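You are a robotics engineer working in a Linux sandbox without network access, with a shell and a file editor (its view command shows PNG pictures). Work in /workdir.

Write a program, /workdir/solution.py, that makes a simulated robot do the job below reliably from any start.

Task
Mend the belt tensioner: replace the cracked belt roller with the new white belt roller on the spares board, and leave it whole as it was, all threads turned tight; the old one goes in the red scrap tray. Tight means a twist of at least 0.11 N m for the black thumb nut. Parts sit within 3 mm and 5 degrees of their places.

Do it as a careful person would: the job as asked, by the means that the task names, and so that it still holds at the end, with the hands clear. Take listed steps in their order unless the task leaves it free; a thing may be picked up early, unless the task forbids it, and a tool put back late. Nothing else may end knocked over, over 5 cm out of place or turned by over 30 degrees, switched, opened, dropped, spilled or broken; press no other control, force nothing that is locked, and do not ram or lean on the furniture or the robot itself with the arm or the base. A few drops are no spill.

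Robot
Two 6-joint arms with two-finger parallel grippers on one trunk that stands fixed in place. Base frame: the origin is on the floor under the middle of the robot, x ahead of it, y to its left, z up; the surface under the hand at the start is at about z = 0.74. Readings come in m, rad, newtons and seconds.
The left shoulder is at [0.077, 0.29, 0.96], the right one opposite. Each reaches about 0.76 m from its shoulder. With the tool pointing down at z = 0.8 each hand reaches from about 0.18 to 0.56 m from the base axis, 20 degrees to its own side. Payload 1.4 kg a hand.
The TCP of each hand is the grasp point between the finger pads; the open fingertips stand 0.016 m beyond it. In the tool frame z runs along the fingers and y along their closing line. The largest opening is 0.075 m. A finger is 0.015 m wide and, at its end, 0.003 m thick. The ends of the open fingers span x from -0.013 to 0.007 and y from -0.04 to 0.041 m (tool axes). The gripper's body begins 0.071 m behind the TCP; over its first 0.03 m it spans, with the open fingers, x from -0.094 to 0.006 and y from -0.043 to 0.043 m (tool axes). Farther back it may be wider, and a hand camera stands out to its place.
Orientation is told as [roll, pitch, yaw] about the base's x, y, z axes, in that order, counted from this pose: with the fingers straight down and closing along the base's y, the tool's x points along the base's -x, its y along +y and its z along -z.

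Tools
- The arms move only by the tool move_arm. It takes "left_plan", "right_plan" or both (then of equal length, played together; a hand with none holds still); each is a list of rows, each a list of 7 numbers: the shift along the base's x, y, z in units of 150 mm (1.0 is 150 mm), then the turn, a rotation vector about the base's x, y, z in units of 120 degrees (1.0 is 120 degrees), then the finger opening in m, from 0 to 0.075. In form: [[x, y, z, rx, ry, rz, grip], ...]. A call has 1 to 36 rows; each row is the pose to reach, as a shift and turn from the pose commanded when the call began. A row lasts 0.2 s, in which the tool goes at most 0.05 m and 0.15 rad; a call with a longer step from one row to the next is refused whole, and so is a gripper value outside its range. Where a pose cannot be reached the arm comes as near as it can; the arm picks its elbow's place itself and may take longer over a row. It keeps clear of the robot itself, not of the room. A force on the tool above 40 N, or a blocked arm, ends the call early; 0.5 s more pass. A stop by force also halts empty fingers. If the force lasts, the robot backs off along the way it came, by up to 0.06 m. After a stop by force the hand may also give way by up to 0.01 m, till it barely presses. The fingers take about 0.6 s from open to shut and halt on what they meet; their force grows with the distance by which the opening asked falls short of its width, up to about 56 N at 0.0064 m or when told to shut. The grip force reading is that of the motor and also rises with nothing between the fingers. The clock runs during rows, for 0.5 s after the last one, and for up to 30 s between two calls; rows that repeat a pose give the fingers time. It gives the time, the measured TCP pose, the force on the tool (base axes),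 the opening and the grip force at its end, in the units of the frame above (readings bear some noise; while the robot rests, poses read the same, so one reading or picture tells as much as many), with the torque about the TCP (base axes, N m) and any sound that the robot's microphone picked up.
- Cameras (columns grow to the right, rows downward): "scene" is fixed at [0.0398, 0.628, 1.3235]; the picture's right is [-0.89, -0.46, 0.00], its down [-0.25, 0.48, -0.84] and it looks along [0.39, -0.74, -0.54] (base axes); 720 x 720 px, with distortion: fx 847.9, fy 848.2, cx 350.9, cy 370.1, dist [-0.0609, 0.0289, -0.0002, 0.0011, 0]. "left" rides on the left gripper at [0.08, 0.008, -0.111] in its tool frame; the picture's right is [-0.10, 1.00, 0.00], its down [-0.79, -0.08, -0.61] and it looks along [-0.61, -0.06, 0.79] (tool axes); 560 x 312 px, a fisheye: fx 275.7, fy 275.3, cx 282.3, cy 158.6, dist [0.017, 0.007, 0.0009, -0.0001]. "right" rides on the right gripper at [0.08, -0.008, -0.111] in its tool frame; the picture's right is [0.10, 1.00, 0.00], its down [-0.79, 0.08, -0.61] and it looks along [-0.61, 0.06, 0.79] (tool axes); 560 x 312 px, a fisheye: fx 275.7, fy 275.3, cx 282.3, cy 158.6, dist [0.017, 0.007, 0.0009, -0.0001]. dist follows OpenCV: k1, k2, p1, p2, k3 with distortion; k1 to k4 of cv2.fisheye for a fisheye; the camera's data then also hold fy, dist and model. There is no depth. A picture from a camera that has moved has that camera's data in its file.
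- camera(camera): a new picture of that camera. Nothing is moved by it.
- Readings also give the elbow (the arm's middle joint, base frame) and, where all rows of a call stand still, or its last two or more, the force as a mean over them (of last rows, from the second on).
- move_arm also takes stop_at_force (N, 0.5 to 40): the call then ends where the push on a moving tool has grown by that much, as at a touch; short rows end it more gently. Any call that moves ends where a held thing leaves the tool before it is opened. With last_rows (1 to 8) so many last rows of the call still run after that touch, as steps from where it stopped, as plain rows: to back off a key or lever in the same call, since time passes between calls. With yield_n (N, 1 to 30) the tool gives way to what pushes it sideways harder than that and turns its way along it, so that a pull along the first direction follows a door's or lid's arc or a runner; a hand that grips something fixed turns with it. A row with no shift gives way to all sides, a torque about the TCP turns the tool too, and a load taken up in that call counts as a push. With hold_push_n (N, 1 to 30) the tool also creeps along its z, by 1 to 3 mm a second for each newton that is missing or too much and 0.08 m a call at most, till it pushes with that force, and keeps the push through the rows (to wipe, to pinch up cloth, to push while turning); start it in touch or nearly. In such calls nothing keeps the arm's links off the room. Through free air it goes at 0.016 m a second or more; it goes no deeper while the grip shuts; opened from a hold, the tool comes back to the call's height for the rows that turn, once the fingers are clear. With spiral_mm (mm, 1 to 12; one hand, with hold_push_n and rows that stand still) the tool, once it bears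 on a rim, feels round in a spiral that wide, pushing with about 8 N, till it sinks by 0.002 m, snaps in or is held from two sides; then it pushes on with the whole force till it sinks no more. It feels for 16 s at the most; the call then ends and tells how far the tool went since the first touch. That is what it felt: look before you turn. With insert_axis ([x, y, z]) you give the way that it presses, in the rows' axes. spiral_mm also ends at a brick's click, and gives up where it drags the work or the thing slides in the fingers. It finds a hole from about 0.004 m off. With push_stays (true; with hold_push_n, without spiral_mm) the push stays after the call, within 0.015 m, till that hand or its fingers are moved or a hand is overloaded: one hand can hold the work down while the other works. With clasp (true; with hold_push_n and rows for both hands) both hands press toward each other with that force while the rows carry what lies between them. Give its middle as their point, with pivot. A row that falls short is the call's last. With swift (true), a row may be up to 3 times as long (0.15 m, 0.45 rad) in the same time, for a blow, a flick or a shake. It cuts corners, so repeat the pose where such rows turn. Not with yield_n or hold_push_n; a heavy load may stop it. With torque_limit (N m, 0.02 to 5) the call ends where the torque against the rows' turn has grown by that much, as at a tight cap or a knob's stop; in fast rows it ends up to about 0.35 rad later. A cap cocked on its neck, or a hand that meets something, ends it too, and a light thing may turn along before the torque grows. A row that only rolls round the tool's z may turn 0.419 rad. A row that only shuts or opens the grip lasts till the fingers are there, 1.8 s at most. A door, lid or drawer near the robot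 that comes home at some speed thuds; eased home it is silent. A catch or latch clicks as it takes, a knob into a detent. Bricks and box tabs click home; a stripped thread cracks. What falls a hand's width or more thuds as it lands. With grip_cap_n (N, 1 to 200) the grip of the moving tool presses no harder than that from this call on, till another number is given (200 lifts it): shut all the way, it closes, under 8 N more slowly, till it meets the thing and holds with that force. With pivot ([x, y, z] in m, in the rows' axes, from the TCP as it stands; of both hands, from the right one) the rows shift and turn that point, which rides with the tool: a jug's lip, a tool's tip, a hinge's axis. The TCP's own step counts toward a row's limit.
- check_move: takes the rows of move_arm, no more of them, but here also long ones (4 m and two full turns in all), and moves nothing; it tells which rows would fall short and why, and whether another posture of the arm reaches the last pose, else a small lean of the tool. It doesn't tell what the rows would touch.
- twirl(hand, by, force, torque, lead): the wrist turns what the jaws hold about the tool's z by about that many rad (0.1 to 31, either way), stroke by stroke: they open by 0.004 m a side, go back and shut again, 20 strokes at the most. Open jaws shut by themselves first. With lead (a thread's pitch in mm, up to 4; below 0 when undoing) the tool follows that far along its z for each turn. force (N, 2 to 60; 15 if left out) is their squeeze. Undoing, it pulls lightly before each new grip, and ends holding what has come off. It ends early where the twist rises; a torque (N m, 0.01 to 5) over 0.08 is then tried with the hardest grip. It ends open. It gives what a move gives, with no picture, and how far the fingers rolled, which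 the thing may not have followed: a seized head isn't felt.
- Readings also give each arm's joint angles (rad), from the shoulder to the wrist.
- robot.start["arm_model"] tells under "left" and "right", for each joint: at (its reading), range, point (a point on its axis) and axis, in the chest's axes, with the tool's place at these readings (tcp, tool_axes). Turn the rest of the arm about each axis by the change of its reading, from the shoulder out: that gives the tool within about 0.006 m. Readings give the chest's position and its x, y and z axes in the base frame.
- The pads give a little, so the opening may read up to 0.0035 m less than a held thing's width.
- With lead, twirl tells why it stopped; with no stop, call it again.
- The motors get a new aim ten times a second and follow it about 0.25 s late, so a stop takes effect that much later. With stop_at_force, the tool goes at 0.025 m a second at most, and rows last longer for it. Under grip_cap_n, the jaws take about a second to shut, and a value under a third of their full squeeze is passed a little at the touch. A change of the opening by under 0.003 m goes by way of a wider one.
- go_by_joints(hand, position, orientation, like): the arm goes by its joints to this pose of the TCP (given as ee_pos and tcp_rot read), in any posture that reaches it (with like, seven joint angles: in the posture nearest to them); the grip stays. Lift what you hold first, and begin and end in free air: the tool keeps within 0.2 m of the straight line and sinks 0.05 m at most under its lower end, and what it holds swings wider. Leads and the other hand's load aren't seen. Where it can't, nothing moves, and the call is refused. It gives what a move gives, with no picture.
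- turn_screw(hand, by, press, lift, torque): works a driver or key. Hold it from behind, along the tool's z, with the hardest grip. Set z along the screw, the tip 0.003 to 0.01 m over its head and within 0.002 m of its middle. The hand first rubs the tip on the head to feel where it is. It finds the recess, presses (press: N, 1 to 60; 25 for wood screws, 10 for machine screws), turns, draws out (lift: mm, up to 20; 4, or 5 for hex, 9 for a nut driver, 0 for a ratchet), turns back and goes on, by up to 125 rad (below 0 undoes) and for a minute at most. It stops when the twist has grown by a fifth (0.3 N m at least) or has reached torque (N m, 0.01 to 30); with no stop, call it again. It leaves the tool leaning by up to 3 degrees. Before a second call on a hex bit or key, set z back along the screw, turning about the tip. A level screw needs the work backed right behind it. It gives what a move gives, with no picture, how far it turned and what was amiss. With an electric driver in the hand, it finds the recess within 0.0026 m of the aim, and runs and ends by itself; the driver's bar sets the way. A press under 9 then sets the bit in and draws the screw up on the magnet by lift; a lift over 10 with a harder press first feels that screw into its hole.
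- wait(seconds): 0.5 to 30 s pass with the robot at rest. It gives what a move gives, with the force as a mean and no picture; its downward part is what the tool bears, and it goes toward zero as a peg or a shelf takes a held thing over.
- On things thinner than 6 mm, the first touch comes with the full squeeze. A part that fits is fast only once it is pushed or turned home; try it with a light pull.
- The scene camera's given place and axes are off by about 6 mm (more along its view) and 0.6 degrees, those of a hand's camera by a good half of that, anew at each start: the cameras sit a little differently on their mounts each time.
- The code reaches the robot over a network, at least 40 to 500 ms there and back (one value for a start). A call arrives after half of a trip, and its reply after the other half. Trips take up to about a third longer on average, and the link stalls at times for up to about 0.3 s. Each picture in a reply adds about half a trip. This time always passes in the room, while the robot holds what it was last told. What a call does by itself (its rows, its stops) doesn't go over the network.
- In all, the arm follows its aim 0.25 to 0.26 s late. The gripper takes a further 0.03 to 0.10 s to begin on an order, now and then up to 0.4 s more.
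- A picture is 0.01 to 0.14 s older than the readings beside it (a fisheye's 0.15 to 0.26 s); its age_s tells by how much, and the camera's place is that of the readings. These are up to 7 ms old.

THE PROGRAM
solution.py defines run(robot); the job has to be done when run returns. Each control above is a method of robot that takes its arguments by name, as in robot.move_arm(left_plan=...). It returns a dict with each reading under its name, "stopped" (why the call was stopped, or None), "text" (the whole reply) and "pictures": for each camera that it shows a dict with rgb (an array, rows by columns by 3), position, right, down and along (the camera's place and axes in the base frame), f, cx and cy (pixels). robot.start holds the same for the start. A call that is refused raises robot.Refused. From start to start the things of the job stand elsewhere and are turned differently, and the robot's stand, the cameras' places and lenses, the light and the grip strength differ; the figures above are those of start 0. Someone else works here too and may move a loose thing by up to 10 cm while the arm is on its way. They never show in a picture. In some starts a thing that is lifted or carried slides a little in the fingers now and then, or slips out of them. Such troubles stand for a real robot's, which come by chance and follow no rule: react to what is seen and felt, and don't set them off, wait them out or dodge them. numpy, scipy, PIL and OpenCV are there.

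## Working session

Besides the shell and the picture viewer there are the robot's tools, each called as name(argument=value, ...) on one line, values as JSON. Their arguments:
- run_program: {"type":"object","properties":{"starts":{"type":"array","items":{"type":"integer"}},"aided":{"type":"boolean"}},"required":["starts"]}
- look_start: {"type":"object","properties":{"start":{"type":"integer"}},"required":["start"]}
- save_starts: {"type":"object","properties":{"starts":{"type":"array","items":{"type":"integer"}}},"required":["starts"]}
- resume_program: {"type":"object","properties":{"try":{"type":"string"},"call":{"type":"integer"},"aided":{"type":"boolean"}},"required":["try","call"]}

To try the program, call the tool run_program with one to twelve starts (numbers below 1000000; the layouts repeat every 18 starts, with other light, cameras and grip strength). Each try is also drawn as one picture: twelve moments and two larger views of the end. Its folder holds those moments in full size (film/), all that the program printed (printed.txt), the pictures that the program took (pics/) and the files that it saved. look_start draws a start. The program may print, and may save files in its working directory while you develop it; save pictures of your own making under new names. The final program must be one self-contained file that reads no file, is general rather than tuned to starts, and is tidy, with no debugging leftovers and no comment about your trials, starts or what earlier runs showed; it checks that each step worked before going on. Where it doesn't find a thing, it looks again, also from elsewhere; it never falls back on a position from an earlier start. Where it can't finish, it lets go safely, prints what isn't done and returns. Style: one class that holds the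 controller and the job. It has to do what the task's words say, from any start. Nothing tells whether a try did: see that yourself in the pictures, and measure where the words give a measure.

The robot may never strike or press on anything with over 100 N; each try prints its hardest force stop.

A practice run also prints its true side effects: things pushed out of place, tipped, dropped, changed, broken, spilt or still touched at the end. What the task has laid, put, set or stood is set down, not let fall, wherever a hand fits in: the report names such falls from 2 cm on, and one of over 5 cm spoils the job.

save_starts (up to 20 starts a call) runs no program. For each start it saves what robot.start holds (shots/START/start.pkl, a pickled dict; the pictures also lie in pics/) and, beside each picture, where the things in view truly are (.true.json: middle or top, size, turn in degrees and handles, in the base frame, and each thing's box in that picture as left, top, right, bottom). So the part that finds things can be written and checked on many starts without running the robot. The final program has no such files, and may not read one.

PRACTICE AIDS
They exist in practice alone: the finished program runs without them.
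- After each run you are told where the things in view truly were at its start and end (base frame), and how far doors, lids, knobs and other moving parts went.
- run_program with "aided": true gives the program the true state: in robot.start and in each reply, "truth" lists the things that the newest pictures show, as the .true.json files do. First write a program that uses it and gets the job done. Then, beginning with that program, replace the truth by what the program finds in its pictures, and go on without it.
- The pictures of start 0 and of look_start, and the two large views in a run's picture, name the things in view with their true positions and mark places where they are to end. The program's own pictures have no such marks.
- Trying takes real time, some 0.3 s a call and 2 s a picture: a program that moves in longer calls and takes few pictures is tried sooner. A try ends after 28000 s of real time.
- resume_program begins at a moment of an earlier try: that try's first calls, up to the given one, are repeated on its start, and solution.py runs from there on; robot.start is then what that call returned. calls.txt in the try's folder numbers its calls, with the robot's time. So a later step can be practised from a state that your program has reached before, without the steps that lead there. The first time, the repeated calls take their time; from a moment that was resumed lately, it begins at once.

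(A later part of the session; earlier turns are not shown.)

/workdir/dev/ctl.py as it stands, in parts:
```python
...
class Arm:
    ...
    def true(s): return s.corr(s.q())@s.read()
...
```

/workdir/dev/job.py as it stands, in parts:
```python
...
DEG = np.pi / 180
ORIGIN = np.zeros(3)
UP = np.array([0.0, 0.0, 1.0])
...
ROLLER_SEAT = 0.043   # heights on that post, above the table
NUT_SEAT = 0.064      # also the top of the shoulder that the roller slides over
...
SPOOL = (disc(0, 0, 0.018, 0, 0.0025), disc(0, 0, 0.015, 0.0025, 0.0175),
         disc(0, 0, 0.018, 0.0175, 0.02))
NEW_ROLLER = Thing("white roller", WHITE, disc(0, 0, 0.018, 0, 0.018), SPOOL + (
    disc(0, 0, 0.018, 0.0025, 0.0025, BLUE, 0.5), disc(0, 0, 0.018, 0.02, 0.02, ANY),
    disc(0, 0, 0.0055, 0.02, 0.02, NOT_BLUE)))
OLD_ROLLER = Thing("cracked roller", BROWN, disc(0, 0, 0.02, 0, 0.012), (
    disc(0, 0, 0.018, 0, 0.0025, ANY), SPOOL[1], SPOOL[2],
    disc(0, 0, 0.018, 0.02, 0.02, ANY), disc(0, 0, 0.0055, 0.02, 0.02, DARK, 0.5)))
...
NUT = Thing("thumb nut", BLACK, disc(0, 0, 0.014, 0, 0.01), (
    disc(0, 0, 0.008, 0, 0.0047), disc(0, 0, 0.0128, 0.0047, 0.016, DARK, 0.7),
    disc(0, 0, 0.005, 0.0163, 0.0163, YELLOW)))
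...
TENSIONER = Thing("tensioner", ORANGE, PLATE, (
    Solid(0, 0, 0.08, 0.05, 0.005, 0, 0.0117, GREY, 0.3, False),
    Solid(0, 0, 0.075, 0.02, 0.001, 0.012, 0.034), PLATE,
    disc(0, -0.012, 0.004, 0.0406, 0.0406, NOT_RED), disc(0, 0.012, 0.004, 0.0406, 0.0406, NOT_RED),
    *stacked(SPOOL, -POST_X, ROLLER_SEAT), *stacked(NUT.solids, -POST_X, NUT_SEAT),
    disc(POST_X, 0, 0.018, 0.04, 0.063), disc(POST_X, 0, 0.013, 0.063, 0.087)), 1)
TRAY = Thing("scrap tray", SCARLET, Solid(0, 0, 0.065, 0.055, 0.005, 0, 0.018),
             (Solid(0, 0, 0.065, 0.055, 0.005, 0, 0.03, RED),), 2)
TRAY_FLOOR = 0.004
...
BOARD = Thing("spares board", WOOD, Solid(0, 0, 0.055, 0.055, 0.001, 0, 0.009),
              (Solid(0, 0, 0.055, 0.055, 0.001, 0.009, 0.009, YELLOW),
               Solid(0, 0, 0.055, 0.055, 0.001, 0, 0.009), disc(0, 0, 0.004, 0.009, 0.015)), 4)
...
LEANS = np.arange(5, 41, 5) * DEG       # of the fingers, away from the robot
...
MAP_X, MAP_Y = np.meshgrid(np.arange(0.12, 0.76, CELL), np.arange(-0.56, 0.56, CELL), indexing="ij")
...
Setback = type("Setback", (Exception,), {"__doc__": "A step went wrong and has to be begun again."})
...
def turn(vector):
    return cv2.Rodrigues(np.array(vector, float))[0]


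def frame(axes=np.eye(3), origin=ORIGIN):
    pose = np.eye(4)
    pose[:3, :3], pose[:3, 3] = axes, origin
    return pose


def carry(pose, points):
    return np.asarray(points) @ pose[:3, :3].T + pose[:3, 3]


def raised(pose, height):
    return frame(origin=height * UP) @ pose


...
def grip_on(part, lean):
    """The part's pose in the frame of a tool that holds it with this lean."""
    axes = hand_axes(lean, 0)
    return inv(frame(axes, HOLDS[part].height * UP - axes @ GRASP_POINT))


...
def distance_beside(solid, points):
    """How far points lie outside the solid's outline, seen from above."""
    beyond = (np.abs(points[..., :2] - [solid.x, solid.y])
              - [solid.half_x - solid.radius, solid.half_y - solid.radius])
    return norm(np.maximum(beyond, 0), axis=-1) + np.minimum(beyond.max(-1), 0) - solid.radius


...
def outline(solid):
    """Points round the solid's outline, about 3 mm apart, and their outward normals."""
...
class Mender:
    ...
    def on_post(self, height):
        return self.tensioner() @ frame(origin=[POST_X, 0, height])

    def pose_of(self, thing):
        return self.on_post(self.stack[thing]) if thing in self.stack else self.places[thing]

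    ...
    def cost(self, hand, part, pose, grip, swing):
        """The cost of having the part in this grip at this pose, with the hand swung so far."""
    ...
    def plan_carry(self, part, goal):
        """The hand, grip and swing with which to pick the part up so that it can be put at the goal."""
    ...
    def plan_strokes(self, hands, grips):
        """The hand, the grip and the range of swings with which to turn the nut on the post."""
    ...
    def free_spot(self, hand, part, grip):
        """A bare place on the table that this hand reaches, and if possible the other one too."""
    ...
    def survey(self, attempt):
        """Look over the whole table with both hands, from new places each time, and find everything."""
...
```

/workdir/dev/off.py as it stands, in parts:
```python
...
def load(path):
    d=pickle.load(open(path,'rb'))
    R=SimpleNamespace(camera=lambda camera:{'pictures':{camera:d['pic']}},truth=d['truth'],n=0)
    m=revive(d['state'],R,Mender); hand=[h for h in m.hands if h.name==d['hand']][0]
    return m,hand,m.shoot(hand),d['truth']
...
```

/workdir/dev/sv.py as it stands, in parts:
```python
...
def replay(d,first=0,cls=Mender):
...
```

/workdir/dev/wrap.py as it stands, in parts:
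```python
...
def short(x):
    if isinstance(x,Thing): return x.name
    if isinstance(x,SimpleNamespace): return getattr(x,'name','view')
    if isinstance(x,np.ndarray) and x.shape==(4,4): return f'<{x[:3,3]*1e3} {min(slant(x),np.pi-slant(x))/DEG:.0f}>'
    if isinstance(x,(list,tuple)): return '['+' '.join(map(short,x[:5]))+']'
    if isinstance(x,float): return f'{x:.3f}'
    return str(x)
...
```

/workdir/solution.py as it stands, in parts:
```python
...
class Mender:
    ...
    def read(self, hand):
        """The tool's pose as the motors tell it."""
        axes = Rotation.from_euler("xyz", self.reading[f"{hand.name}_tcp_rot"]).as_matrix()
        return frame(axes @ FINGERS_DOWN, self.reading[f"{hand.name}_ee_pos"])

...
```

run_program(starts=[176491,689471,964386,918974,92433,318894,157093,602432,915669,548236,575093,786648], aided=false)

```text
start 176491: the program ran to its end; ended at 764 s after 331 calls; force stops 0; side effects: none; picture: runs/021_start176491/film.png
truly, at the start (base frame, m): tensioner base middle [0.343, -0.093, 0.776], turned -80.0 degrees; white belt roller middle [0.336, -0.055, 0.793], turned -80.0 degrees; white belt roller middle [0.327, -0.386, 0.75], turned 12.0 degrees; black thumb nut middle [0.336, -0.055, 0.812], turned -80.0 degrees; black thumb nut middle [0.35, -0.13, 0.812], turned -80.0 degrees; cracked belt roller middle [0.35, -0.13, 0.793], turned -80.0 degrees; red scrap tray top [0.311, 0.115, 0.744], turned 101.0 degrees; red scrap tray middle [0.311, 0.115, 0.755], turned -79.0 degrees; spares board middle [0.335, -0.262, 0.747], turned -90.0 degrees; belt tensioner leaflet middle [0.622, -0.059, 0.873], turned -84.0 degrees
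truly, at the end (base frame, m): tensioner base middle [0.344, -0.093, 0.776], turned -79.0 degrees; white belt roller middle [0.337, -0.056, 0.793], turned -79.0 degrees; white belt roller middle [0.351, -0.131, 0.793], turned 162.0 degrees; black thumb nut middle [0.337, -0.056, 0.812], turned -79.0 degrees; black thumb nut middle [0.351, -0.131, 0.812], turned -55.0 degrees; cracked belt roller middle [0.314, 0.114, 0.754], turned -11.0 degrees; red scrap tray top [0.311, 0.115, 0.744], turned 101.0 degrees; spares board middle [0.335, -0.262, 0.747], turned -90.0 degrees; orange t-shirt middle [0.553, 0.442, 0.788], its own corners (two of the hem, then the upper outer ends) [[0.647, 0.451, 0.748], [0.543, 0.423, 0.746], [0.634, 0.571, 0.756], [0.622, 0.383, 0.745]], the middle of its top edge [0.443, 0.475, 0.748], 12% lying open; red scrap tray middle [0.311, 0.115, 0.755], turned -79.0 degrees

start 689471: the program ran to its end; ended at 759 s after 327 calls; force stops 0; side effects: none; picture: runs/021_start689471/film.png
truly, at the start (base frame, m): tensioner base middle [0.37, -0.049, 0.776], turned -105.0 degrees; white belt roller middle [0.38, -0.012, 0.793], turned -105.0 degrees; white belt roller middle [0.343, -0.256, 0.759], turned 21.0 degrees; black thumb nut middle [0.38, -0.012, 0.812], turned -105.0 degrees; black thumb nut middle [0.361, -0.086, 0.812], turned -105.0 degrees; cracked belt roller middle [0.361, -0.086, 0.793], turned -105.0 degrees; red scrap tray top [0.301, 0.155, 0.744], turned 68.0 degrees; spares board middle [0.38, -0.247, 0.747], turned -94.0 degrees; red scrap tray middle [0.301, 0.155, 0.755], turned -112.0 degrees; belt tensioner leaflet middle [0.611, -0.126, 0.873], turned -101.0 degrees
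truly, at the end (base frame, m): tensioner base middle [0.37, -0.049, 0.776], turned -106.0 degrees; white belt roller middle [0.38, -0.013, 0.793], turned -106.0 degrees; white belt roller middle [0.359, -0.086, 0.793], turned 68.0 degrees; black thumb nut middle [0.38, -0.012, 0.812], turned -106.0 degrees; black thumb nut middle [0.359, -0.086, 0.812], turned -97.0 degrees; cracked belt roller middle [0.302, 0.155, 0.754], turned -84.0 degrees; red scrap tray top [0.301, 0.155, 0.744], turned 68.0 degrees; spares board middle [0.38, -0.247, 0.747], turned -94.0 degrees; red scrap tray middle [0.301, 0.155, 0.755], turned -112.0 degrees; orange t-shirt middle [0.553, 0.492, 0.788], its own corners (two of the hem, then the upper outer ends) [[0.647, 0.501, 0.748], [0.543, 0.473, 0.746], [0.634, 0.621, 0.756], [0.622, 0.433, 0.745]], the middle of its top edge [0.443, 0.525, 0.748], 12% lying open; belt tensioner leaflet middle [0.611, -0.126, 0.873], turned -101.0 degrees

start 964386: the program ran to its end; ended at 813 s after 343 calls; force stops 0; side effects: none; picture: runs/021_start964386/film.png
truly, at the start (base frame, m): tensioner base middle [0.386, -0.038, 0.776], turned -85.0 degrees; white belt roller middle [0.382, 0.0, 0.793], turned -85.0 degrees; white belt roller middle [0.495, -0.037, 0.75], turned -144.0 degrees; black thumb nut middle [0.382, 0.0, 0.812], turned -85.0 degrees; black thumb nut middle [0.389, -0.075, 0.812], turned -85.0 degrees; cracked belt roller middle [0.389, -0.075, 0.793], turned -85.0 degrees; red scrap tray top [0.434, 0.172, 0.744], turned 75.0 degrees; red scrap tray middle [0.434, 0.172, 0.755], turned -105.0 degrees; spares board middle [0.424, -0.258, 0.747], turned -105.0 degrees; belt tensioner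 leaflet middle [0.705, -0.038, 0.873], turned -88.0 degrees
truly, at the end (base frame, m): tensioner base middle [0.387, -0.039, 0.776], turned -84.0 degrees; white belt roller middle [0.383, -0.001, 0.793], turned -84.0 degrees; white belt roller middle [0.392, -0.076, 0.793], turned -141.0 degrees; black thumb nut middle [0.383, -0.001, 0.812], turned -84.0 degrees; black thumb nut middle [0.391, -0.077, 0.812], turned -67.0 degrees; cracked belt roller middle [0.439, 0.172, 0.754], turned -32.0 degrees; red scrap tray top [0.434, 0.172, 0.744], turned 75.0 degrees; spares board middle [0.424, -0.258, 0.747], turned -105.0 degrees; red scrap tray middle [0.434, 0.172, 0.755], turned -105.0 degrees; orange t-shirt middle [0.603, 0.493, 0.788], its own corners (two of the hem, then the upper outer ends) [[0.697, 0.501, 0.748], [0.592, 0.474, 0.746], [0.683, 0.622, 0.756], [0.672, 0.433, 0.745]], the middle of its top edge [0.492, 0.525, 0.748], 12% lying open

start 918974: the program ran to its end; ended at 883 s after 328 calls; force stops 0; side effects: none; picture: runs/021_start918974/film.png
truly, at the start (base frame, m): tensioner base middle [0.484, 0.002, 0.776], turned -91.0 degrees; white belt roller middle [0.484, 0.04, 0.793], turned -91.0 degrees; white belt roller middle [0.351, -0.197, 0.759], turned -97.0 degrees; black thumb nut middle [0.484, 0.04, 0.812], turned -91.0 degrees; black thumb nut middle [0.483, -0.036, 0.812], turned -91.0 degrees; cracked belt roller middle [0.483, -0.036, 0.793], turned -91.0 degrees; red scrap tray top [0.356, 0.189, 0.744], turned 65.0 degrees; spares board middle [0.404, -0.166, 0.747], turned -88.0 degrees; red scrap tray middle [0.356, 0.189, 0.755], turned -115.0 degrees; belt tensioner leaflet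 middle [0.681, -0.061, 0.873], turned -96.0 degrees
truly, at the end (base frame, m): tensioner base middle [0.484, 0.002, 0.776], turned -91.0 degrees; white belt roller middle [0.484, 0.039, 0.793], turned -91.0 degrees; white belt roller middle [0.484, -0.036, 0.793], turned -70.0 degrees; black thumb nut middle [0.484, 0.04, 0.812], turned -91.0 degrees; black thumb nut middle [0.484, -0.036, 0.812], turned -71.0 degrees; cracked belt roller middle [0.357, 0.189, 0.754], turned -119.0 degrees; red scrap tray top [0.356, 0.189, 0.744], turned 64.0 degrees; red scrap tray middle [0.356, 0.189, 0.755], turned -116.0 degrees; spares board middle [0.404, -0.166, 0.747], turned -88.0 degrees; orange t-shirt middle [0.603, 0.542, 0.788], its own corners (two of the hem, then the upper outer ends) [[0.697, 0.551, 0.748], [0.593, 0.523, 0.746], [0.684, 0.671, 0.756], [0.672, 0.483, 0.745]], the middle of its top edge [0.493, 0.575, 0.748], 12% lying open

start 92433: the program ran to its end; ended at 755 s after 331 calls; force stops 0; side effects: none; picture: runs/021_start92433/film.png
truly, at the start (base frame, m): tensioner base middle [0.347, 0.003, 0.776], turned -63.0 degrees; white belt roller middle [0.33, 0.037, 0.793], turned -63.0 degrees; white belt roller middle [0.474, -0.005, 0.75], turned -125.0 degrees; black thumb nut middle [0.33, 0.037, 0.812], turned -63.0 degrees; black thumb nut middle [0.365, -0.031, 0.812], turned -63.0 degrees; cracked belt roller middle [0.365, -0.031, 0.793], turned -63.0 degrees; red scrap tray top [0.403, 0.227, 0.744], turned 88.0 degrees; red scrap tray middle [0.403, 0.227, 0.755], turned -92.0 degrees; spares board middle [0.32, -0.191, 0.747], turned -113.0 degrees; belt tensioner leaflet middle [0.623, 0.028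, 0.873], turned -90.0 degrees
truly, at the end (base frame, m): tensioner base middle [0.347, 0.003, 0.776], turned -63.0 degrees; white belt roller middle [0.33, 0.037, 0.793], turned -63.0 degrees; white belt roller middle [0.365, -0.031, 0.793], turned -100.0 degrees; black thumb nut middle [0.33, 0.037, 0.812], turned -63.0 degrees; black thumb nut middle [0.365, -0.031, 0.812], turned -51.0 degrees; cracked belt roller middle [0.402, 0.226, 0.754], turned -10.0 degrees; red scrap tray top [0.403, 0.227, 0.744], turned 88.0 degrees; spares board middle [0.32, -0.191, 0.747], turned -113.0 degrees; red scrap tray middle [0.403, 0.227, 0.755], turned -92.0 degrees; orange t-shirt middle [0.553, 0.542, 0.788], its own corners (two of the hem, then the upper outer ends) [[0.647, 0.551, 0.748], [0.543, 0.523, 0.746], [0.634, 0.671, 0.756], [0.622, 0.483, 0.745]], the middle of its top edge [0.443, 0.575, 0.748], 12% lying open

start 318894: the program ran to its end; ended at 869 s after 357 calls; force stops 0; side effects: none; picture: runs/021_start318894/film.png
truly, at the start (base frame, m): tensioner base middle [0.354, -0.096, 0.776], turned -63.0 degrees; white belt roller middle [0.337, -0.063, 0.793], turned -63.0 degrees; white belt roller middle [0.428, -0.302, 0.756], turned 134.0 degrees; black thumb nut middle [0.337, -0.063, 0.812], turned -63.0 degrees; black thumb nut middle [0.371, -0.13, 0.812], turned -63.0 degrees; cracked belt roller middle [0.371, -0.13, 0.793], turned -63.0 degrees; red scrap tray top [0.394, 0.118, 0.744], turned 89.0 degrees; spares board middle [0.365, -0.292, 0.747], turned -89.0 degrees; red scrap tray middle [0.394, 0.118, 0.755], turned -91.0 degrees; belt tensioner leaflet middle [0.648, -0.174, 0.873], turned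 -77.0 degrees
truly, at the end (base frame, m): tensioner base middle [0.354, -0.097, 0.776], turned -63.0 degrees; white belt roller middle [0.337, -0.063, 0.793], turned -63.0 degrees; white belt roller middle [0.371, -0.13, 0.793], turned 169.0 degrees; black thumb nut middle [0.337, -0.063, 0.812], turned -63.0 degrees; black thumb nut middle [0.371, -0.131, 0.812], turned -47.0 degrees; cracked belt roller middle [0.396, 0.117, 0.754], turned 3.0 degrees; red scrap tray top [0.394, 0.118, 0.744], turned 89.0 degrees; spares board middle [0.365, -0.292, 0.747], turned -89.0 degrees; orange t-shirt middle [0.553, 0.443, 0.788], its own corners (two of the hem, then the upper outer ends) [[0.647, 0.451, 0.748], [0.542, 0.423, 0.746], [0.633, 0.572, 0.756], [0.622, 0.383, 0.745]], the middle of its top edge [0.442, 0.475, 0.748], 12% lying open; red scrap tray middle [0.394, 0.118, 0.755], turned -91.0 degrees
Setback: the white roller is not where it was.

start 157093: the program ran to its end; ended at 766 s after 331 calls; force stops 0; side effects: none; picture: runs/021_start157093/film.png
truly, at the start (base frame, m): tensioner base middle [0.387, -0.039, 0.776], turned -86.0 degrees; white belt roller middle [0.384, -0.001, 0.793], turned -86.0 degrees; white belt roller middle [0.324, -0.279, 0.759], turned -33.0 degrees; black thumb nut middle [0.384, -0.001, 0.812], turned -86.0 degrees; black thumb nut middle [0.389, -0.077, 0.812], turned -86.0 degrees; cracked belt roller middle [0.389, -0.077, 0.793], turned -86.0 degrees; red scrap tray top [0.403, 0.145, 0.744], turned 66.0 degrees; red scrap tray middle [0.403, 0.145, 0.755], turned -114.0 degrees; spares board middle [0.342, -0.25, 0.747], turned -85.0 degrees; belt tensioner leaflet middle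 [0.637, -0.025, 0.873], turned -103.0 degrees
truly, at the end (base frame, m): tensioner base middle [0.385, -0.038, 0.776], turned -87.0 degrees; white belt roller middle [0.384, -0.001, 0.793], turned -87.0 degrees; white belt roller middle [0.387, -0.076, 0.793], turned -45.0 degrees; black thumb nut middle [0.384, 0.0, 0.812], turned -87.0 degrees; black thumb nut middle [0.387, -0.076, 0.812], turned -63.0 degrees; cracked belt roller middle [0.404, 0.145, 0.754], turned -40.0 degrees; red scrap tray top [0.403, 0.145, 0.744], turned 66.0 degrees; spares board middle [0.342, -0.25, 0.747], turned -85.0 degrees; red scrap tray middle [0.403, 0.145, 0.755], turned -114.0 degrees; orange t-shirt middle [0.553, 0.493, 0.788], its own corners (two of the hem, then the upper outer ends) [[0.647, 0.501, 0.748], [0.542, 0.473, 0.746], [0.633, 0.622, 0.756], [0.622, 0.433, 0.745]], the middle of its top edge [0.442, 0.525, 0.748], 12% lying open

start 602432: the program ran to its end; ended at 838 s after 332 calls; force stops 0; side effects: none; picture: runs/021_start602432/film.png
truly, at the start (base frame, m): tensioner base middle [0.27, 0.06, 0.776], turned -82.0 degrees; white belt roller middle [0.265, 0.097, 0.793], turned -82.0 degrees; white belt roller middle [0.343, -0.147, 0.759], turned 167.0 degrees; black thumb nut middle [0.265, 0.097, 0.812], turned -82.0 degrees; black thumb nut middle [0.275, 0.022, 0.812], turned -82.0 degrees; cracked belt roller middle [0.275, 0.022, 0.793], turned -82.0 degrees; red scrap tray top [0.402, 0.257, 0.744], turned 119.0 degrees; spares board middle [0.393, -0.154, 0.747], turned -108.0 degrees; red scrap tray middle [0.402, 0.257, 0.755], turned -61.0 degrees; belt tensioner leaflet middle [0.614, 0.06,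 0.873], turned -94.0 degrees
truly, at the end (base frame, m): tensioner base middle [0.269, 0.06, 0.776], turned -83.0 degrees; white belt roller middle [0.265, 0.097, 0.793], turned -83.0 degrees; white belt roller middle [0.274, 0.022, 0.793], turned -108.0 degrees; black thumb nut middle [0.264, 0.097, 0.812], turned -83.0 degrees; black thumb nut middle [0.274, 0.022, 0.812], turned -58.0 degrees; cracked belt roller middle [0.405, 0.258, 0.754], turned 5.0 degrees; red scrap tray top [0.402, 0.257, 0.744], turned 119.0 degrees; red scrap tray middle [0.402, 0.257, 0.755], turned -61.0 degrees; spares board middle [0.393, -0.154, 0.747], turned -108.0 degrees; orange t-shirt middle [0.553, 0.592, 0.788], its own corners (two of the hem, then the upper outer ends) [[0.647, 0.601, 0.748], [0.543, 0.573, 0.746], [0.634, 0.721, 0.756], [0.622, 0.533, 0.745]], the middle of its top edge [0.443, 0.625, 0.748], 12% lying open

start 915669: the program ran to its end; ended at 933 s after 331 calls; force stops 0; side effects: none; picture: runs/021_start915669/film.png
truly, at the start (base frame, m): tensioner base middle [0.479, -0.006, 0.776], turned -81.0 degrees; white belt roller middle [0.473, 0.032, 0.793], turned -81.0 degrees; white belt roller middle [0.348, -0.251, 0.75], turned 39.0 degrees; black thumb nut middle [0.473, 0.032, 0.812], turned -81.0 degrees; black thumb nut middle [0.485, -0.043, 0.812], turned -81.0 degrees; cracked belt roller middle [0.485, -0.043, 0.793], turned -81.0 degrees; red scrap tray top [0.422, 0.213, 0.744], turned 122.0 degrees; red scrap tray middle [0.422, 0.213, 0.755], turned -58.0 degrees; spares board middle [0.465, -0.165, 0.747], turned -90.0 degrees; belt tensioner leaflet middle [0.709, 0.072, 0.873], turned -94.0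 degrees
truly, at the end (base frame, m): tensioner base middle [0.479, -0.006, 0.776], turned -81.0 degrees; white belt roller middle [0.473, 0.031, 0.793], turned -81.0 degrees; white belt roller middle [0.485, -0.043, 0.793], turned 57.0 degrees; black thumb nut middle [0.473, 0.031, 0.812], turned -81.0 degrees; black thumb nut middle [0.485, -0.044, 0.812], turned -64.0 degrees; cracked belt roller middle [0.425, 0.212, 0.754], turned -33.0 degrees; red scrap tray top [0.423, 0.213, 0.744], turned 122.0 degrees; red scrap tray middle [0.423, 0.213, 0.755], turned -58.0 degrees; spares board middle [0.465, -0.165, 0.747], turned -90.0 degrees

start 548236: the program ran to its end; ended at 775 s after 327 calls; force stops 0; side effects: none; picture: runs/021_start548236/film.png
truly, at the start (base frame, m): tensioner base middle [0.47, -0.041, 0.776], turned -98.0 degrees; white belt roller middle [0.475, -0.004, 0.793], turned -98.0 degrees; white belt roller middle [0.413, -0.168, 0.759], turned 57.0 degrees; black thumb nut middle [0.475, -0.004, 0.812], turned -98.0 degrees; black thumb nut middle [0.465, -0.079, 0.812], turned -98.0 degrees; cracked belt roller middle [0.465, -0.079, 0.793], turned -98.0 degrees; red scrap tray top [0.423, 0.16, 0.744], turned 106.0 degrees; red scrap tray middle [0.423, 0.16, 0.755], turned -74.0 degrees; spares board middle [0.453, -0.217, 0.747], turned -93.0 degrees
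truly, at the end (base frame, m): tensioner base middle [0.471, -0.042, 0.776], turned -97.0 degrees; white belt roller middle [0.476, -0.004, 0.793], turned -97.0 degrees; white belt roller middle [0.466, -0.08, 0.793], turned 110.0 degrees; black thumb nut middle [0.476, -0.004, 0.812], turned -97.0 degrees; black thumb nut middle [0.466, -0.079, 0.812], turned -79.0 degrees; cracked belt roller middle [0.426, 0.16, 0.754], turned -29.0 degrees; red scrap tray top [0.423, 0.159, 0.744], turned 107.0 degrees; spares board middle [0.453, -0.217, 0.747], turned -93.0 degrees; red scrap tray middle [0.423, 0.159, 0.755], turned -73.0 degrees

start 575093: the program ran to its end; ended at 814 s after 331 calls; force stops 0; side effects: none; picture: runs/021_start575093/film.png
truly, at the start (base frame, m): tensioner base middle [0.337, 0.055, 0.776], turned -105.0 degrees; white belt roller middle [0.347, 0.092, 0.793], turned -105.0 degrees; white belt roller middle [0.455, 0.102, 0.75], turned 58.0 degrees; black thumb nut middle [0.347, 0.092, 0.812], turned -105.0 degrees; black thumb nut middle [0.328, 0.018, 0.812], turned -105.0 degrees; cracked belt roller middle [0.328, 0.018, 0.793], turned -105.0 degrees; red scrap tray top [0.385, 0.244, 0.744], turned 115.0 degrees; red scrap tray middle [0.385, 0.244, 0.755], turned -65.0 degrees; spares board middle [0.415, -0.164, 0.747], turned -88.0 degrees
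truly, at the end (base frame, m): tensioner base middle [0.338, 0.054, 0.776], turned -104.0 degrees; white belt roller middle [0.347, 0.091, 0.793], turned -104.0 degrees; white belt roller middle [0.329, 0.018, 0.793], turned 19.0 degrees; black thumb nut middle [0.347, 0.091, 0.812], turned -104.0 degrees; black thumb nut middle [0.329, 0.018, 0.812], turned -98.0 degrees; cracked belt roller middle [0.386, 0.243, 0.754], turned -28.0 degrees; red scrap tray top [0.385, 0.244, 0.744], turned 115.0 degrees; red scrap tray middle [0.385, 0.244, 0.755], turned -65.0 degrees; spares board middle [0.415, -0.164, 0.747], turned -88.0 degrees; orange t-shirt middle [0.603, 0.593, 0.788], its own corners (two of the hem, then the upper outer ends) [[0.697, 0.601, 0.748], [0.592, 0.574, 0.746], [0.683, 0.722, 0.756], [0.672, 0.533, 0.745]], the middle of its top edge [0.492, 0.625, 0.748], 12% lying open

start 786648: the program ran to its end; ended at 861 s after 330 calls; force stops 0; side effects: none; picture: runs/021_start786648/film.png
truly, at the start (base frame, m): tensioner base middle [0.287, 0.099, 0.776], turned -74.0 degrees; white belt roller middle [0.276, 0.136, 0.793], turned -74.0 degrees; white belt roller middle [0.474, 0.106, 0.75], turned 82.0 degrees; black thumb nut middle [0.276, 0.136, 0.812], turned -74.0 degrees; black thumb nut middle [0.297, 0.062, 0.812], turned -74.0 degrees; cracked belt roller middle [0.297, 0.062, 0.793], turned -74.0 degrees; red scrap tray top [0.356, 0.322, 0.744], turned 110.0 degrees; red scrap tray middle [0.356, 0.322, 0.755], turned -70.0 degrees; spares board middle [0.382, -0.105, 0.747], turned -108.0 degrees; belt tensioner leaflet middle [0.651, 0.115, 0.873], turned -89.0 degrees; orange t-shirt middle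 [0.553, 0.642, 0.788], its own corners (two of the hem, then the upper outer ends) [[0.647, 0.651, 0.748], [0.543, 0.623, 0.746], [0.634, 0.771, 0.756], [0.622, 0.583, 0.745]], the middle of its top edge [0.443, 0.675, 0.748], 12% lying open
truly, at the end (base frame, m): tensioner base middle [0.287, 0.099, 0.776], turned -74.0 degrees; white belt roller middle [0.276, 0.135, 0.793], turned -74.0 degrees; white belt roller middle [0.297, 0.062, 0.793], turned 22.0 degrees; black thumb nut middle [0.276, 0.135, 0.812], turned -74.0 degrees; black thumb nut middle [0.297, 0.062, 0.812], turned -36.0 degrees; cracked belt roller middle [0.357, 0.321, 0.754], turned 16.0 degrees; red scrap tray top [0.356, 0.322, 0.744], turned 110.0 degrees; red scrap tray middle [0.356, 0.322, 0.755], turned -70.0 degrees; spares board middle [0.382, -0.105, 0.747], turned -108.0 degrees; orange t-shirt middle [0.553, 0.642, 0.788], its own corners (two of the hem, then the upper outer ends) [[0.647, 0.651, 0.748], [0.543, 0.623, 0.746], [0.634, 0.771, 0.756], [0.622, 0.583, 0.745]], the middle of its top edge [0.443, 0.675, 0.748], 12% lying open
```

```bash
cd /workdir; cp solution.py dev/job_v21.py; cat > dev/tq.py <<'E'
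import sys,pickle,glob,re,numpy as np
for d in sorted(glob.glob(f'/workdir/runs/{sys.argv[1]}_start*')):
    L=open(d+'/log.txt').read().split('\n')
    i=max(k for k,l in enumerate(L) if '< tighten True' in l); j=max(k for k in range(i) if '> tighten' in L[k]); n1=int(L[i].split()[0]); n0=int(L[j].split()[0])
    tz=[float(re.search(r'Tz (\S+)',l).group(1)) for l in L[j:i+2] if ' Tz ' in l]
    free=[float(re.search(r'Tz (\S+)',l).group(1)) for l in L[j-45:j] if 'torque_limit' in l]
    ys=[]
    for p in sorted(glob.glob(d+'/v/*.pkl')):
        n=int(p[-8:-4])
        if n0-17<=n<=n1+28:
            x=pickle.load(open(p,'rb')); T=x['truth'] or []; b=[t for t in T if t['name']=='tensioner base']
            if not b: continue
            b=b[0]; a=np.radians(b['yaw']); post=np.array(b['centre'][:2])+.038*np.array([np.cos(a),np.sin(a)])
            t=[t for t in T if t['name']=='black thumb nut' and np.linalg.norm(t['centre'][:2]-post)<.01]
            if t and (n<=n1 or not any(k>n1 for k,_ in ys)): ys.append((n,int((t[0]['yaw']-b['yaw'])%360)))
    print(d.split('_')[-1],'strokes end at',free[-4:],'tighten',tz,'nut yaw',[y for _,y in ys])
E
python3 dev/tq.py 020
```

```text
start100003 strokes end at [0.08, 0.06, 0.12, -0.22] tighten [0.27, 0.25, 0.32, 0.29, 0.26, 0.3, 0.34, 0.49, 0.06] nut yaw [47, 278, 150, 55, 50]
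start123458 strokes end at [0.08, 0.06, 0.09, -0.3] tighten [0.23, 0.25, 0.27, 0.27, 0.25, 0.29, 0.37, 0.46, 0.05] nut yaw [19, 249, 121, 26, 17]
start200002 strokes end at [0.09, 0.08, 0.1, -0.28] tighten [0.27, 0.27, 0.39, 0.33, 0.05] nut yaw [3, 244, 124, 103, 96]
start2345 strokes end at [0.06, 0.09, 0.08, -0.28] tighten [0.25, 0.27, 0.42, 0.45, 0.05] nut yaw [356, 237, 118, 88, 82]
start300006 strokes end at [0.1, 0.1, 0.1, -0.1] tighten [0.27, 0.23, 0.13, 0.26, 0.28, 0.38, 0.4, 0.05] nut yaw [225, 97, 329, 223, 219]
start400011 strokes end at [0.09, 0.06, 0.08, -0.22] tighten [0.28, 0.32, 0.4, 0.38, 0.07] nut yaw [144, 15, 247, 144, 137]
start500005 strokes end at [0.06, 0.05, 0.09, -0.26] tighten [0.27, 0.3, 0.35, 0.32, 0.04] nut yaw [145, 17, 248, 148, 143]
start600013 strokes end at [0.07, 0.08, 0.19, -0.11] tighten [0.3, 0.27, 0.37, 0.41, 0.08] nut yaw [306, 178, 51, 42, 40]
start700001 strokes end at [0.03, 0.03, 0.08, -0.22] tighten [0.27, 0.22, 0.22, 0.26, 0.36, 0.45, 0.06] nut yaw [34, 266, 137, 36, 31]
start7001 strokes end at [0.06, 0.11, 0.06, -0.25] tighten [0.29, 0.29, 0.42, 0.4, 0.06] nut yaw [45, 276, 148, 48, 44]
start800011 strokes end at [0.07, 0.08, 0.06, -0.25] tighten [0.27, 0.24, 0.41, 0.33, 0.04] nut yaw [150, 22, 252, 194, 188]
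start900016 strokes end at [0.08, 0.07, 0.07, -0.15] tighten [0.26, 0.26, 0.33, 0.25, 0.35, 0.4, 0.01] nut yaw [348, 219, 89, 358, 352]
```

View /workdir/runs/021_start318894/film.png

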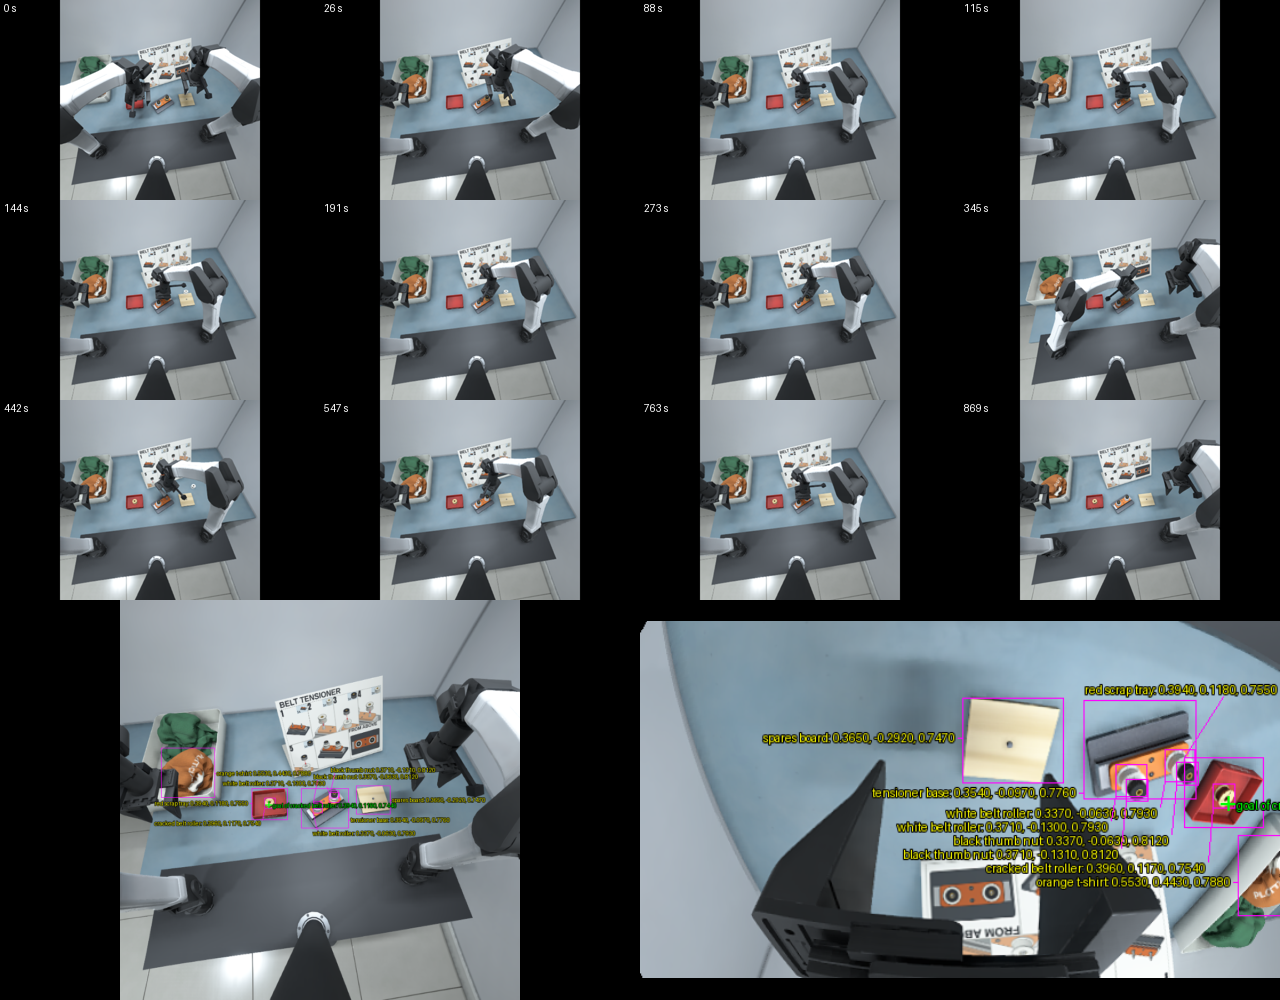

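```bash
cd /workdir/dev; cat t8.py; python3 - <<'E'
import json,glob,numpy as np,pickle
for s in range(18):
    T={}
    for f in glob.glob(f'/workdir/shots/{s}/pics/*.true.json'):
        d=json.load(open(f)); d=d if isinstance(d,list) else d.get('things',d)
        for t in d:
            if 'centre' in t and (t['centre'][2]<.78 or 'leaflet' in t['name']): T[t['name']]=t
    st=pickle.load(open(f'/workdir/shots/{s}/start.pkl','rb'))
    g=lambda n:(np.round(np.array(T[n]['centre'][:2])*1e3).astype(int).tolist()+[int(T[n]['yaw'])]) if n in T else None
    w=T.get('white belt roller')
    print(s,'tens',g('tensioner base'),'tray',g('red scrap tray'),'board',g('spares board'),'white',w and np.round(np.array(w['centre'])*1e3).astype(int).tolist(),w and w['tilt'],'leaf',g('belt tensioner leaflet'),'chest',st['chest position'])
E
```

```text
from sv import *
ims=[]
for d in sorted(glob.glob('/workdir/runs/01[69]_start*'))[int(sys.argv[1])::2]:
    m,truth=replay(d); m.survey(0); t=time.time()
    h,g,a,b=m.plan_strokes(m.hands,[grip_on(NUT,l) for l in LEANS]); m.stack.pop(NUT); spot=m.free_spot(h,NUT,g)
    pl=m.plan_carry(NEW_ROLLER,m.on_post(ROLLER_SEAT))
    print(d.split('/')[-1][2:],len(m.places),h.name,short(g)[-3:],round(a/DEG),round(b/DEG),spot[:2,3]*1e3,pl and (pl[0].name,short(pl[1])[-3:],round(pl[2]/DEG)),round(time.time()-t),flush=True)
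    im=np.repeat((m.bare*255).astype(np.uint8)[...,None],3,2).copy(); im[m.clearance<0]=(0,0,200)
    cv2.circle(im,tuple(int(x) for x in ((spot[:2,3]-MAP[0,0])/CELL)[::-1]),7,(255,0,0),-1)
    im=im[::-1,::-1].copy(); cv2.putText(im,d.split('_start')[1],(5,25),0,.9,(0,200,0),2); ims.append(im)
pickle.dump(ims,open(f'/tmp/ims{sys.argv[1]}.pkl','wb'))
0 tens [386, -38, -85] tray [434, 172, -105] board [424, -258, -105] white [495, -37, 750] 0 leaf [705, -39, -88] chest [-0.0001, 0.0, 0.96]
1 tens [343, -93, -80] tray [311, 115, -79] board [335, -262, -90] white [327, -386, 750] 0 leaf [622, -59, -84] chest [0.0002, -0.0001, 0.96]
2 tens [484, 2, -91] tray [356, 189, -115] board [404, -166, -88] white [351, -197, 759] 0 leaf [681, -61, -96] chest [0.0, -0.0, 0.96]
3 tens [347, 3, -63] tray [403, 227, -92] board [320, -191, -113] white [474, -5, 750] 0 leaf [623, 28, -90] chest [0.0002, 0.0001, 0.9601]
4 tens [519, 56, -104] tray [454, 263, -114] board [458, -111, -88] white [440, -206, 750] 0 leaf None chest [-0.0, -0.0001, 0.9599]
5 tens [460, 49, -44] tray [471, 259, -72] board [482, -135, -126] white [485, -174, 759] 0 leaf None chest [0.0001, -0.0, 0.96]
6 tens [354, -97, -63] tray [394, 118, -91] board [365, -293, -89] white [428, -302, 756] 24 leaf [648, -174, -77] chest [0.0, 0.0, 0.96]
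7 tens [387, -39, -86] tray [403, 144, -114] board [342, -250, -85] white [323, -279, 759] 0 leaf [637, -25, -103] chest [0.0001, -0.0001, 0.9599]
8 tens [270, 60, -82] tray [402, 257, -61] board [393, -154, -108] white [343, -147, 759] 0 leaf [614, 60, -94] chest [0.0002, -0.0001, 0.96]
9 tens [479, -6, -81] tray [422, 213, -58] board [465, -165, -90] white [348, -251, 750] 0 leaf [709, 72, -94] chest [0.0001, -0.0001, 0.9599]
10 tens [470, -41, -98] tray [423, 160, -74] board [453, -217, -93] white [413, -168, 759] 0 leaf None chest [0.0, 0.0, 0.96]
11 tens [337, 55, -105] tray [385, 244, -65] board [415, -164, -88] white [455, 102, 750] 0 leaf [702, -5, -89] chest [0.0001, -0.0, 0.9599]
12 tens [287, 99, -74] tray [356, 322, -70] board [382, -105, -108] white [474, 106, 750] 0 leaf [651, 115, -89] chest [-0.0002, 0.0, 0.9599]
13 tens [328, -9, -82] tray [448, 171, 97] board [366, -199, -100] white [460, -55, 750] 0 leaf None chest [-0.0001, -0.0001, 0.9601]
14 tens [470, 55, -48] tray [478, 268, -73] board [521, -113, -93] white [380, -100, 750] 0 leaf None chest [-0.0001, -0.0, 0.96]
15 tens [400, -39, -80] tray [434, 161, -70] board [415, -215, -90] white [482, -205, 755] 19 leaf [663, -74, -91] chest [0.0, 0.0001, 0.96]
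16 tens [389, 56, -94] tray [455, 254, -112] board [504, -162, -60] white [483, 13, 750] 0 leaf None chest [-0.0, 0.0001, 0.9601]
17 tens [370, -49, -105] tray [301, 155, -112] board [380, -247, -94] white [343, -256, 759] 0 leaf [611, -126, -101] chest [0.0001, -0.0003, 0.96]
```

```bash
cd /workdir/dev; cat > t10.py <<'E'
"""planning on synthetic layouts"""
from sv import *
import copy
k=int(sys.argv[1]); rng=np.random.default_rng(k)
m0,truth=replay(sorted(glob.glob('/workdir/runs/020_start*'))[k]); m0.survey(0)
U=rng.uniform
def P(x,y,a,z=0): return frame(turn(a*DEG*UP),[x,y,m0.table+z])
def apart(a,pa,b,pb,g): return distance_beside(a,carry(inv(pa)@pb,outline(b)[0])).min()>g
for i in range(int(sys.argv[2])):
    m=copy.copy(m0); m.estimate=m0.estimate.copy(); m.clearance=np.ones(MAP_X.shape)
    while 1:
        tx,ty,ta=U(.25,.55),U(-.12,.12),U(-135,-40); T=P(tx,ty,ta)
        tray=P(U(.28,.52),ty+U(.18,.24),U(-125,-55)); board=P(U(.3,.54),ty-U(.16,.23),U(-130,-55))
        w=P(U(.28,.56),board[1,3]+U(-.15,.24),0)
        F=TENSIONER.solids[0]; R=SPOOL[0]
        if apart(F,T,TRAY.patch,tray,.01) and apart(F,T,BOARD.patch,board,.01) and apart(F,T,R,w,.004) and distance_beside(F,carry(inv(T)@w,ORIGIN))>0 and apart(TRAY.patch,tray,R,w,.004) and distance_beside(TRAY.patch,carry(inv(tray)@w,ORIGIN))>0: break
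    if distance_beside(BOARD.patch,carry(inv(board)@w,ORIGIN))<0: w=raised(w,.009)
    m.estimate[[0,1,3]]=tx,ty,ta*DEG; m.places={TRAY:tray,BOARD:board,NEW_ROLLER:w}; m.stack={NUT:NUT_SEAT,OLD_ROLLER:ROLLER_SEAT}
    m.bare=(MAP_X>max(.16,min(tx,tray[0,3],board[0,3])-.12))&(MAP_X<.62)&(abs(MAP_Y)<.42)
    out=[]
    def fetch(part,goal):
        p=m.plan_carry(part,goal)
        if p: out.append(f'{part.name[:3]}:{p[0].name[0]}{short(p[1])[-3:-1].strip()}'); return p
        p=m.plan_carry(part,m.pose_of(part))
        if not p: raise Setback(part.name+' unreachable')
        m.stack.pop(part,None); m.places.pop(part,None); m.places[part]=m.free_spot(p[0],part,p[1]); out.append('VIA')
        p=m.plan_carry(part,goal)
        if not p: raise Setback(part.name+' stuck after via')
        return p
    try:
        h,g,a,b=m.plan_strokes(m.hands,[grip_on(NUT,l) for l in LEANS]); out.append(f'{h.name[0]}{round((b-a)/DEG)}')
        m.stack.pop(NUT); m.places[NUT]=m.free_spot(h,NUT,g)
        fl=frame(origin=carry(tray,TRAY_FLOOR*UP)); fetch(OLD_ROLLER,fl); m.stack.pop(OLD_ROLLER,None); m.places[OLD_ROLLER]=fl
        fetch(NEW_ROLLER,m.on_post(ROLLER_SEAT)); m.places.pop(NEW_ROLLER); m.stack[NEW_ROLLER]=ROLLER_SEAT
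        p=fetch(NUT,m.on_post(NUT_SEAT)); m.places.pop(NUT); _,_,a,b=m.plan_strokes([p[0]],[p[1]]); out.append(round((b-a)/DEG))
    except Setback as e: out.append('FAIL '+str(e))
    gapw=distance_beside(F,carry(inv(T)@w,ORIGIN))-.018
    print(np.round([tx*1e3,ty*1e3,ta]),np.round(tray[:2,3]*1e3),np.round(w[:2,3]*1e3),round(gapw*1e3),*out,flush=True)
E
export OMP_NUM_THREADS=1; time (timeout 560 python3 t10.py 0 70 > /tmp/a0 2>&1 & timeout 560 python3 t10.py 5 70 > /tmp/a1 2>&1; wait); cat /tmp/a0 /tmp/a1 | wc -l; grep -hE "FAIL|VIA|Error" /tmp/a0 /tmp/a1
```

```text
140
[ 308. -104.  -62.] [477. 100.] [ 428. -301.] 132 r130 cra:l20 FAIL white roller unreachable
[ 519.  -79. -121.] [309. 105.] [ 385. -261.] 127 r130 cra:r15 FAIL white roller unreachable
[448.  77. -44.] [285. 268.] [ 425. -194.] 169 l130 cra:l15 FAIL white roller unreachable
real	7m1.614s
user	13m50.398s
sys	0m3.275s
```

```bash
cd /workdir/dev; sed -e 's/^    out=\[\]/    out=[]\n    if not any(abs(tx*1e3-a)<.6 and abs(ty*1e3-b)<.6 for a,b in((308,-104),(519,-79),(448,77))): continue\n    print("board gap",distance_beside(BOARD.patch,carry(inv(board)@w,ORIGIN))-.018,carry(inv(board)@w,ORIGIN)*1e3)/' t10.py > /tmp/t10b.py; cp /tmp/t10b.py t10b.py; export OMP_NUM_THREADS=1; (python3 t10b.py 0 70 & python3 t10b.py 5 70; wait); cut -d']' -f4 /tmp/a0 /tmp/a1 | awk '{print $2, $NF}' | sed 's/[lr]//' | sort | uniq -c | sort -k2n | head -30; rm t10b.py
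```

```text
board gap -0.012469725685137868 [14.9 60.5  0. ]
[ 308. -104.  -62.] [477. 100.] [ 428. -301.] 132 r130 cra:l20 FAIL white roller unreachable
board gap -0.016553176299241346 [56.4 -8.7  0. ]
[448.  77. -44.] [285. 268.] [ 425. -194.] 169 l130 cra:l15 FAIL white roller unreachable
board gap -0.01792429644990812 [-55.1  14.    0. ]
[ 519.  -79. -121.] [309. 105.] [ 385. -261.] 127 r130 cra:r15 FAIL white roller unreachable
      1 100 100
      3 100 80
      3 120 80
      6 120 100
      7 120 120
      3 130 unreachable
    117 130 130
```

```bash
cd /workdir/dev; cat > t11.py <<'E'
"""planning for tilted rollers"""
from sv import *
import copy
k=int(sys.argv[1]); rng=np.random.default_rng(k)
m0,truth=replay(sorted(glob.glob('/workdir/runs/020_start*'))[k]); m0.survey(0)
U=rng.uniform
def P(x,y,a,z=0): return frame(turn(a*DEG*UP),[x,y,m0.table+z])
def apart(a,pa,b,pb,g): return distance_beside(a,carry(inv(pa)@pb,outline(b)[0])).min()>g
for i in range(int(sys.argv[2])):
    m=copy.copy(m0); m.estimate=m0.estimate.copy(); m.clearance=np.ones(MAP_X.shape)
    while 1:
        tx,ty,ta=U(.26,.53),U(-.1,.1),U(-135,-40); T=P(tx,ty,ta)
        tray=P(U(.28,.5),ty+U(.18,.24),U(-125,-55)); board=P(U(.31,.53),ty-U(.16,.23),U(-130,-55))
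        th=U(15,31)*DEG; side=rng.integers(4)*np.pi/2; peg=rng.random()<.2
        if peg: th=U(10,25)*DEG; side=U(0,6.3); d=.004+.006/np.tan(th); z=.009; y=0
        else: d=.055+.009/np.tan(th); z=0; y=U(-.05,.05)
        w=board@frame(turn(side*UP))@frame(turn([0,th,0]),[d,y,z])@frame(origin=[-.018,0,0])
        F=TENSIONER.solids[0]; R=SPOOL[0]
        if apart(F,T,TRAY.patch,tray,.01) and apart(F,T,BOARD.patch,board,.01) and apart(F,T,R,w,.02) and .29<w[0,3]<.53: break
    m.estimate[[0,1,3]]=tx,ty,ta*DEG; m.places={TRAY:tray,BOARD:board,NEW_ROLLER:w}; m.stack={}
    p=m.plan_carry(NEW_ROLLER,m.on_post(ROLLER_SEAT)); via=''
    if not p: p=m.plan_carry(NEW_ROLLER,w); via='VIA'
    print(np.round(w[:2,3]*1e3),'peg' if peg else 'edge',round(th/DEG),'toward',round(np.degrees(np.arctan2(w[1,2],w[0,2]))),via,(p[0].name,short(p[1])[-3:-1],round(p[2]/DEG),round(m.cost(p[0],NEW_ROLLER,w,p[1],p[2]),1)) if p else 'FAIL',flush=True)
E
export OMP_NUM_THREADS=1; time (timeout 560 python3 t11.py 0 80 > /tmp/a0 2>&1 & timeout 560 python3 t11.py 5 80 > /tmp/a1 2>&1; wait); cat /tmp/a0 /tmp/a1 | wc -l; grep -hE "FAIL|VIA|Error" /tmp/a0 /tmp/a1; cat /tmp/a0 /tmp/a1 | tr -d ')' | awk '{print $NF, $0}' | sort -rn | head -8
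```

```text
160
np.float64(9.1 [ 296. -255.] edge 28 toward 141  ('right', ' 5', -70, np.float64(9.1
np.float64(8.5 [ 308. -204.] edge 29 toward -166  ('left', '25', -70, np.float64(8.5
np.float64(5.1 [ 361. -258.] edge 28 toward 170  ('right', ' 5', -10, np.float64(5.1
np.float64(5.1 [ 334. -252.] edge 19 toward -170  ('right', ' 5', 30, np.float64(5.1
np.float64(5.0 [ 396. -244.] edge 27 toward 165  ('right', '15', -10, np.float64(5.0
np.float64(4.9 [ 301. -193.] edge 29 toward -175  ('left', '30', -90, np.float64(4.9
np.float64(4.7 [ 437. -161.] edge 17 toward 143  ('right', '35', 90, np.float64(4.7
np.float64(4.7 [ 290. -213.] edge 23 toward -128  ('right', ' 5', 50, np.float64(4.7
real	1m9.906s
user	2m14.902s
sys	0m0.801s
```

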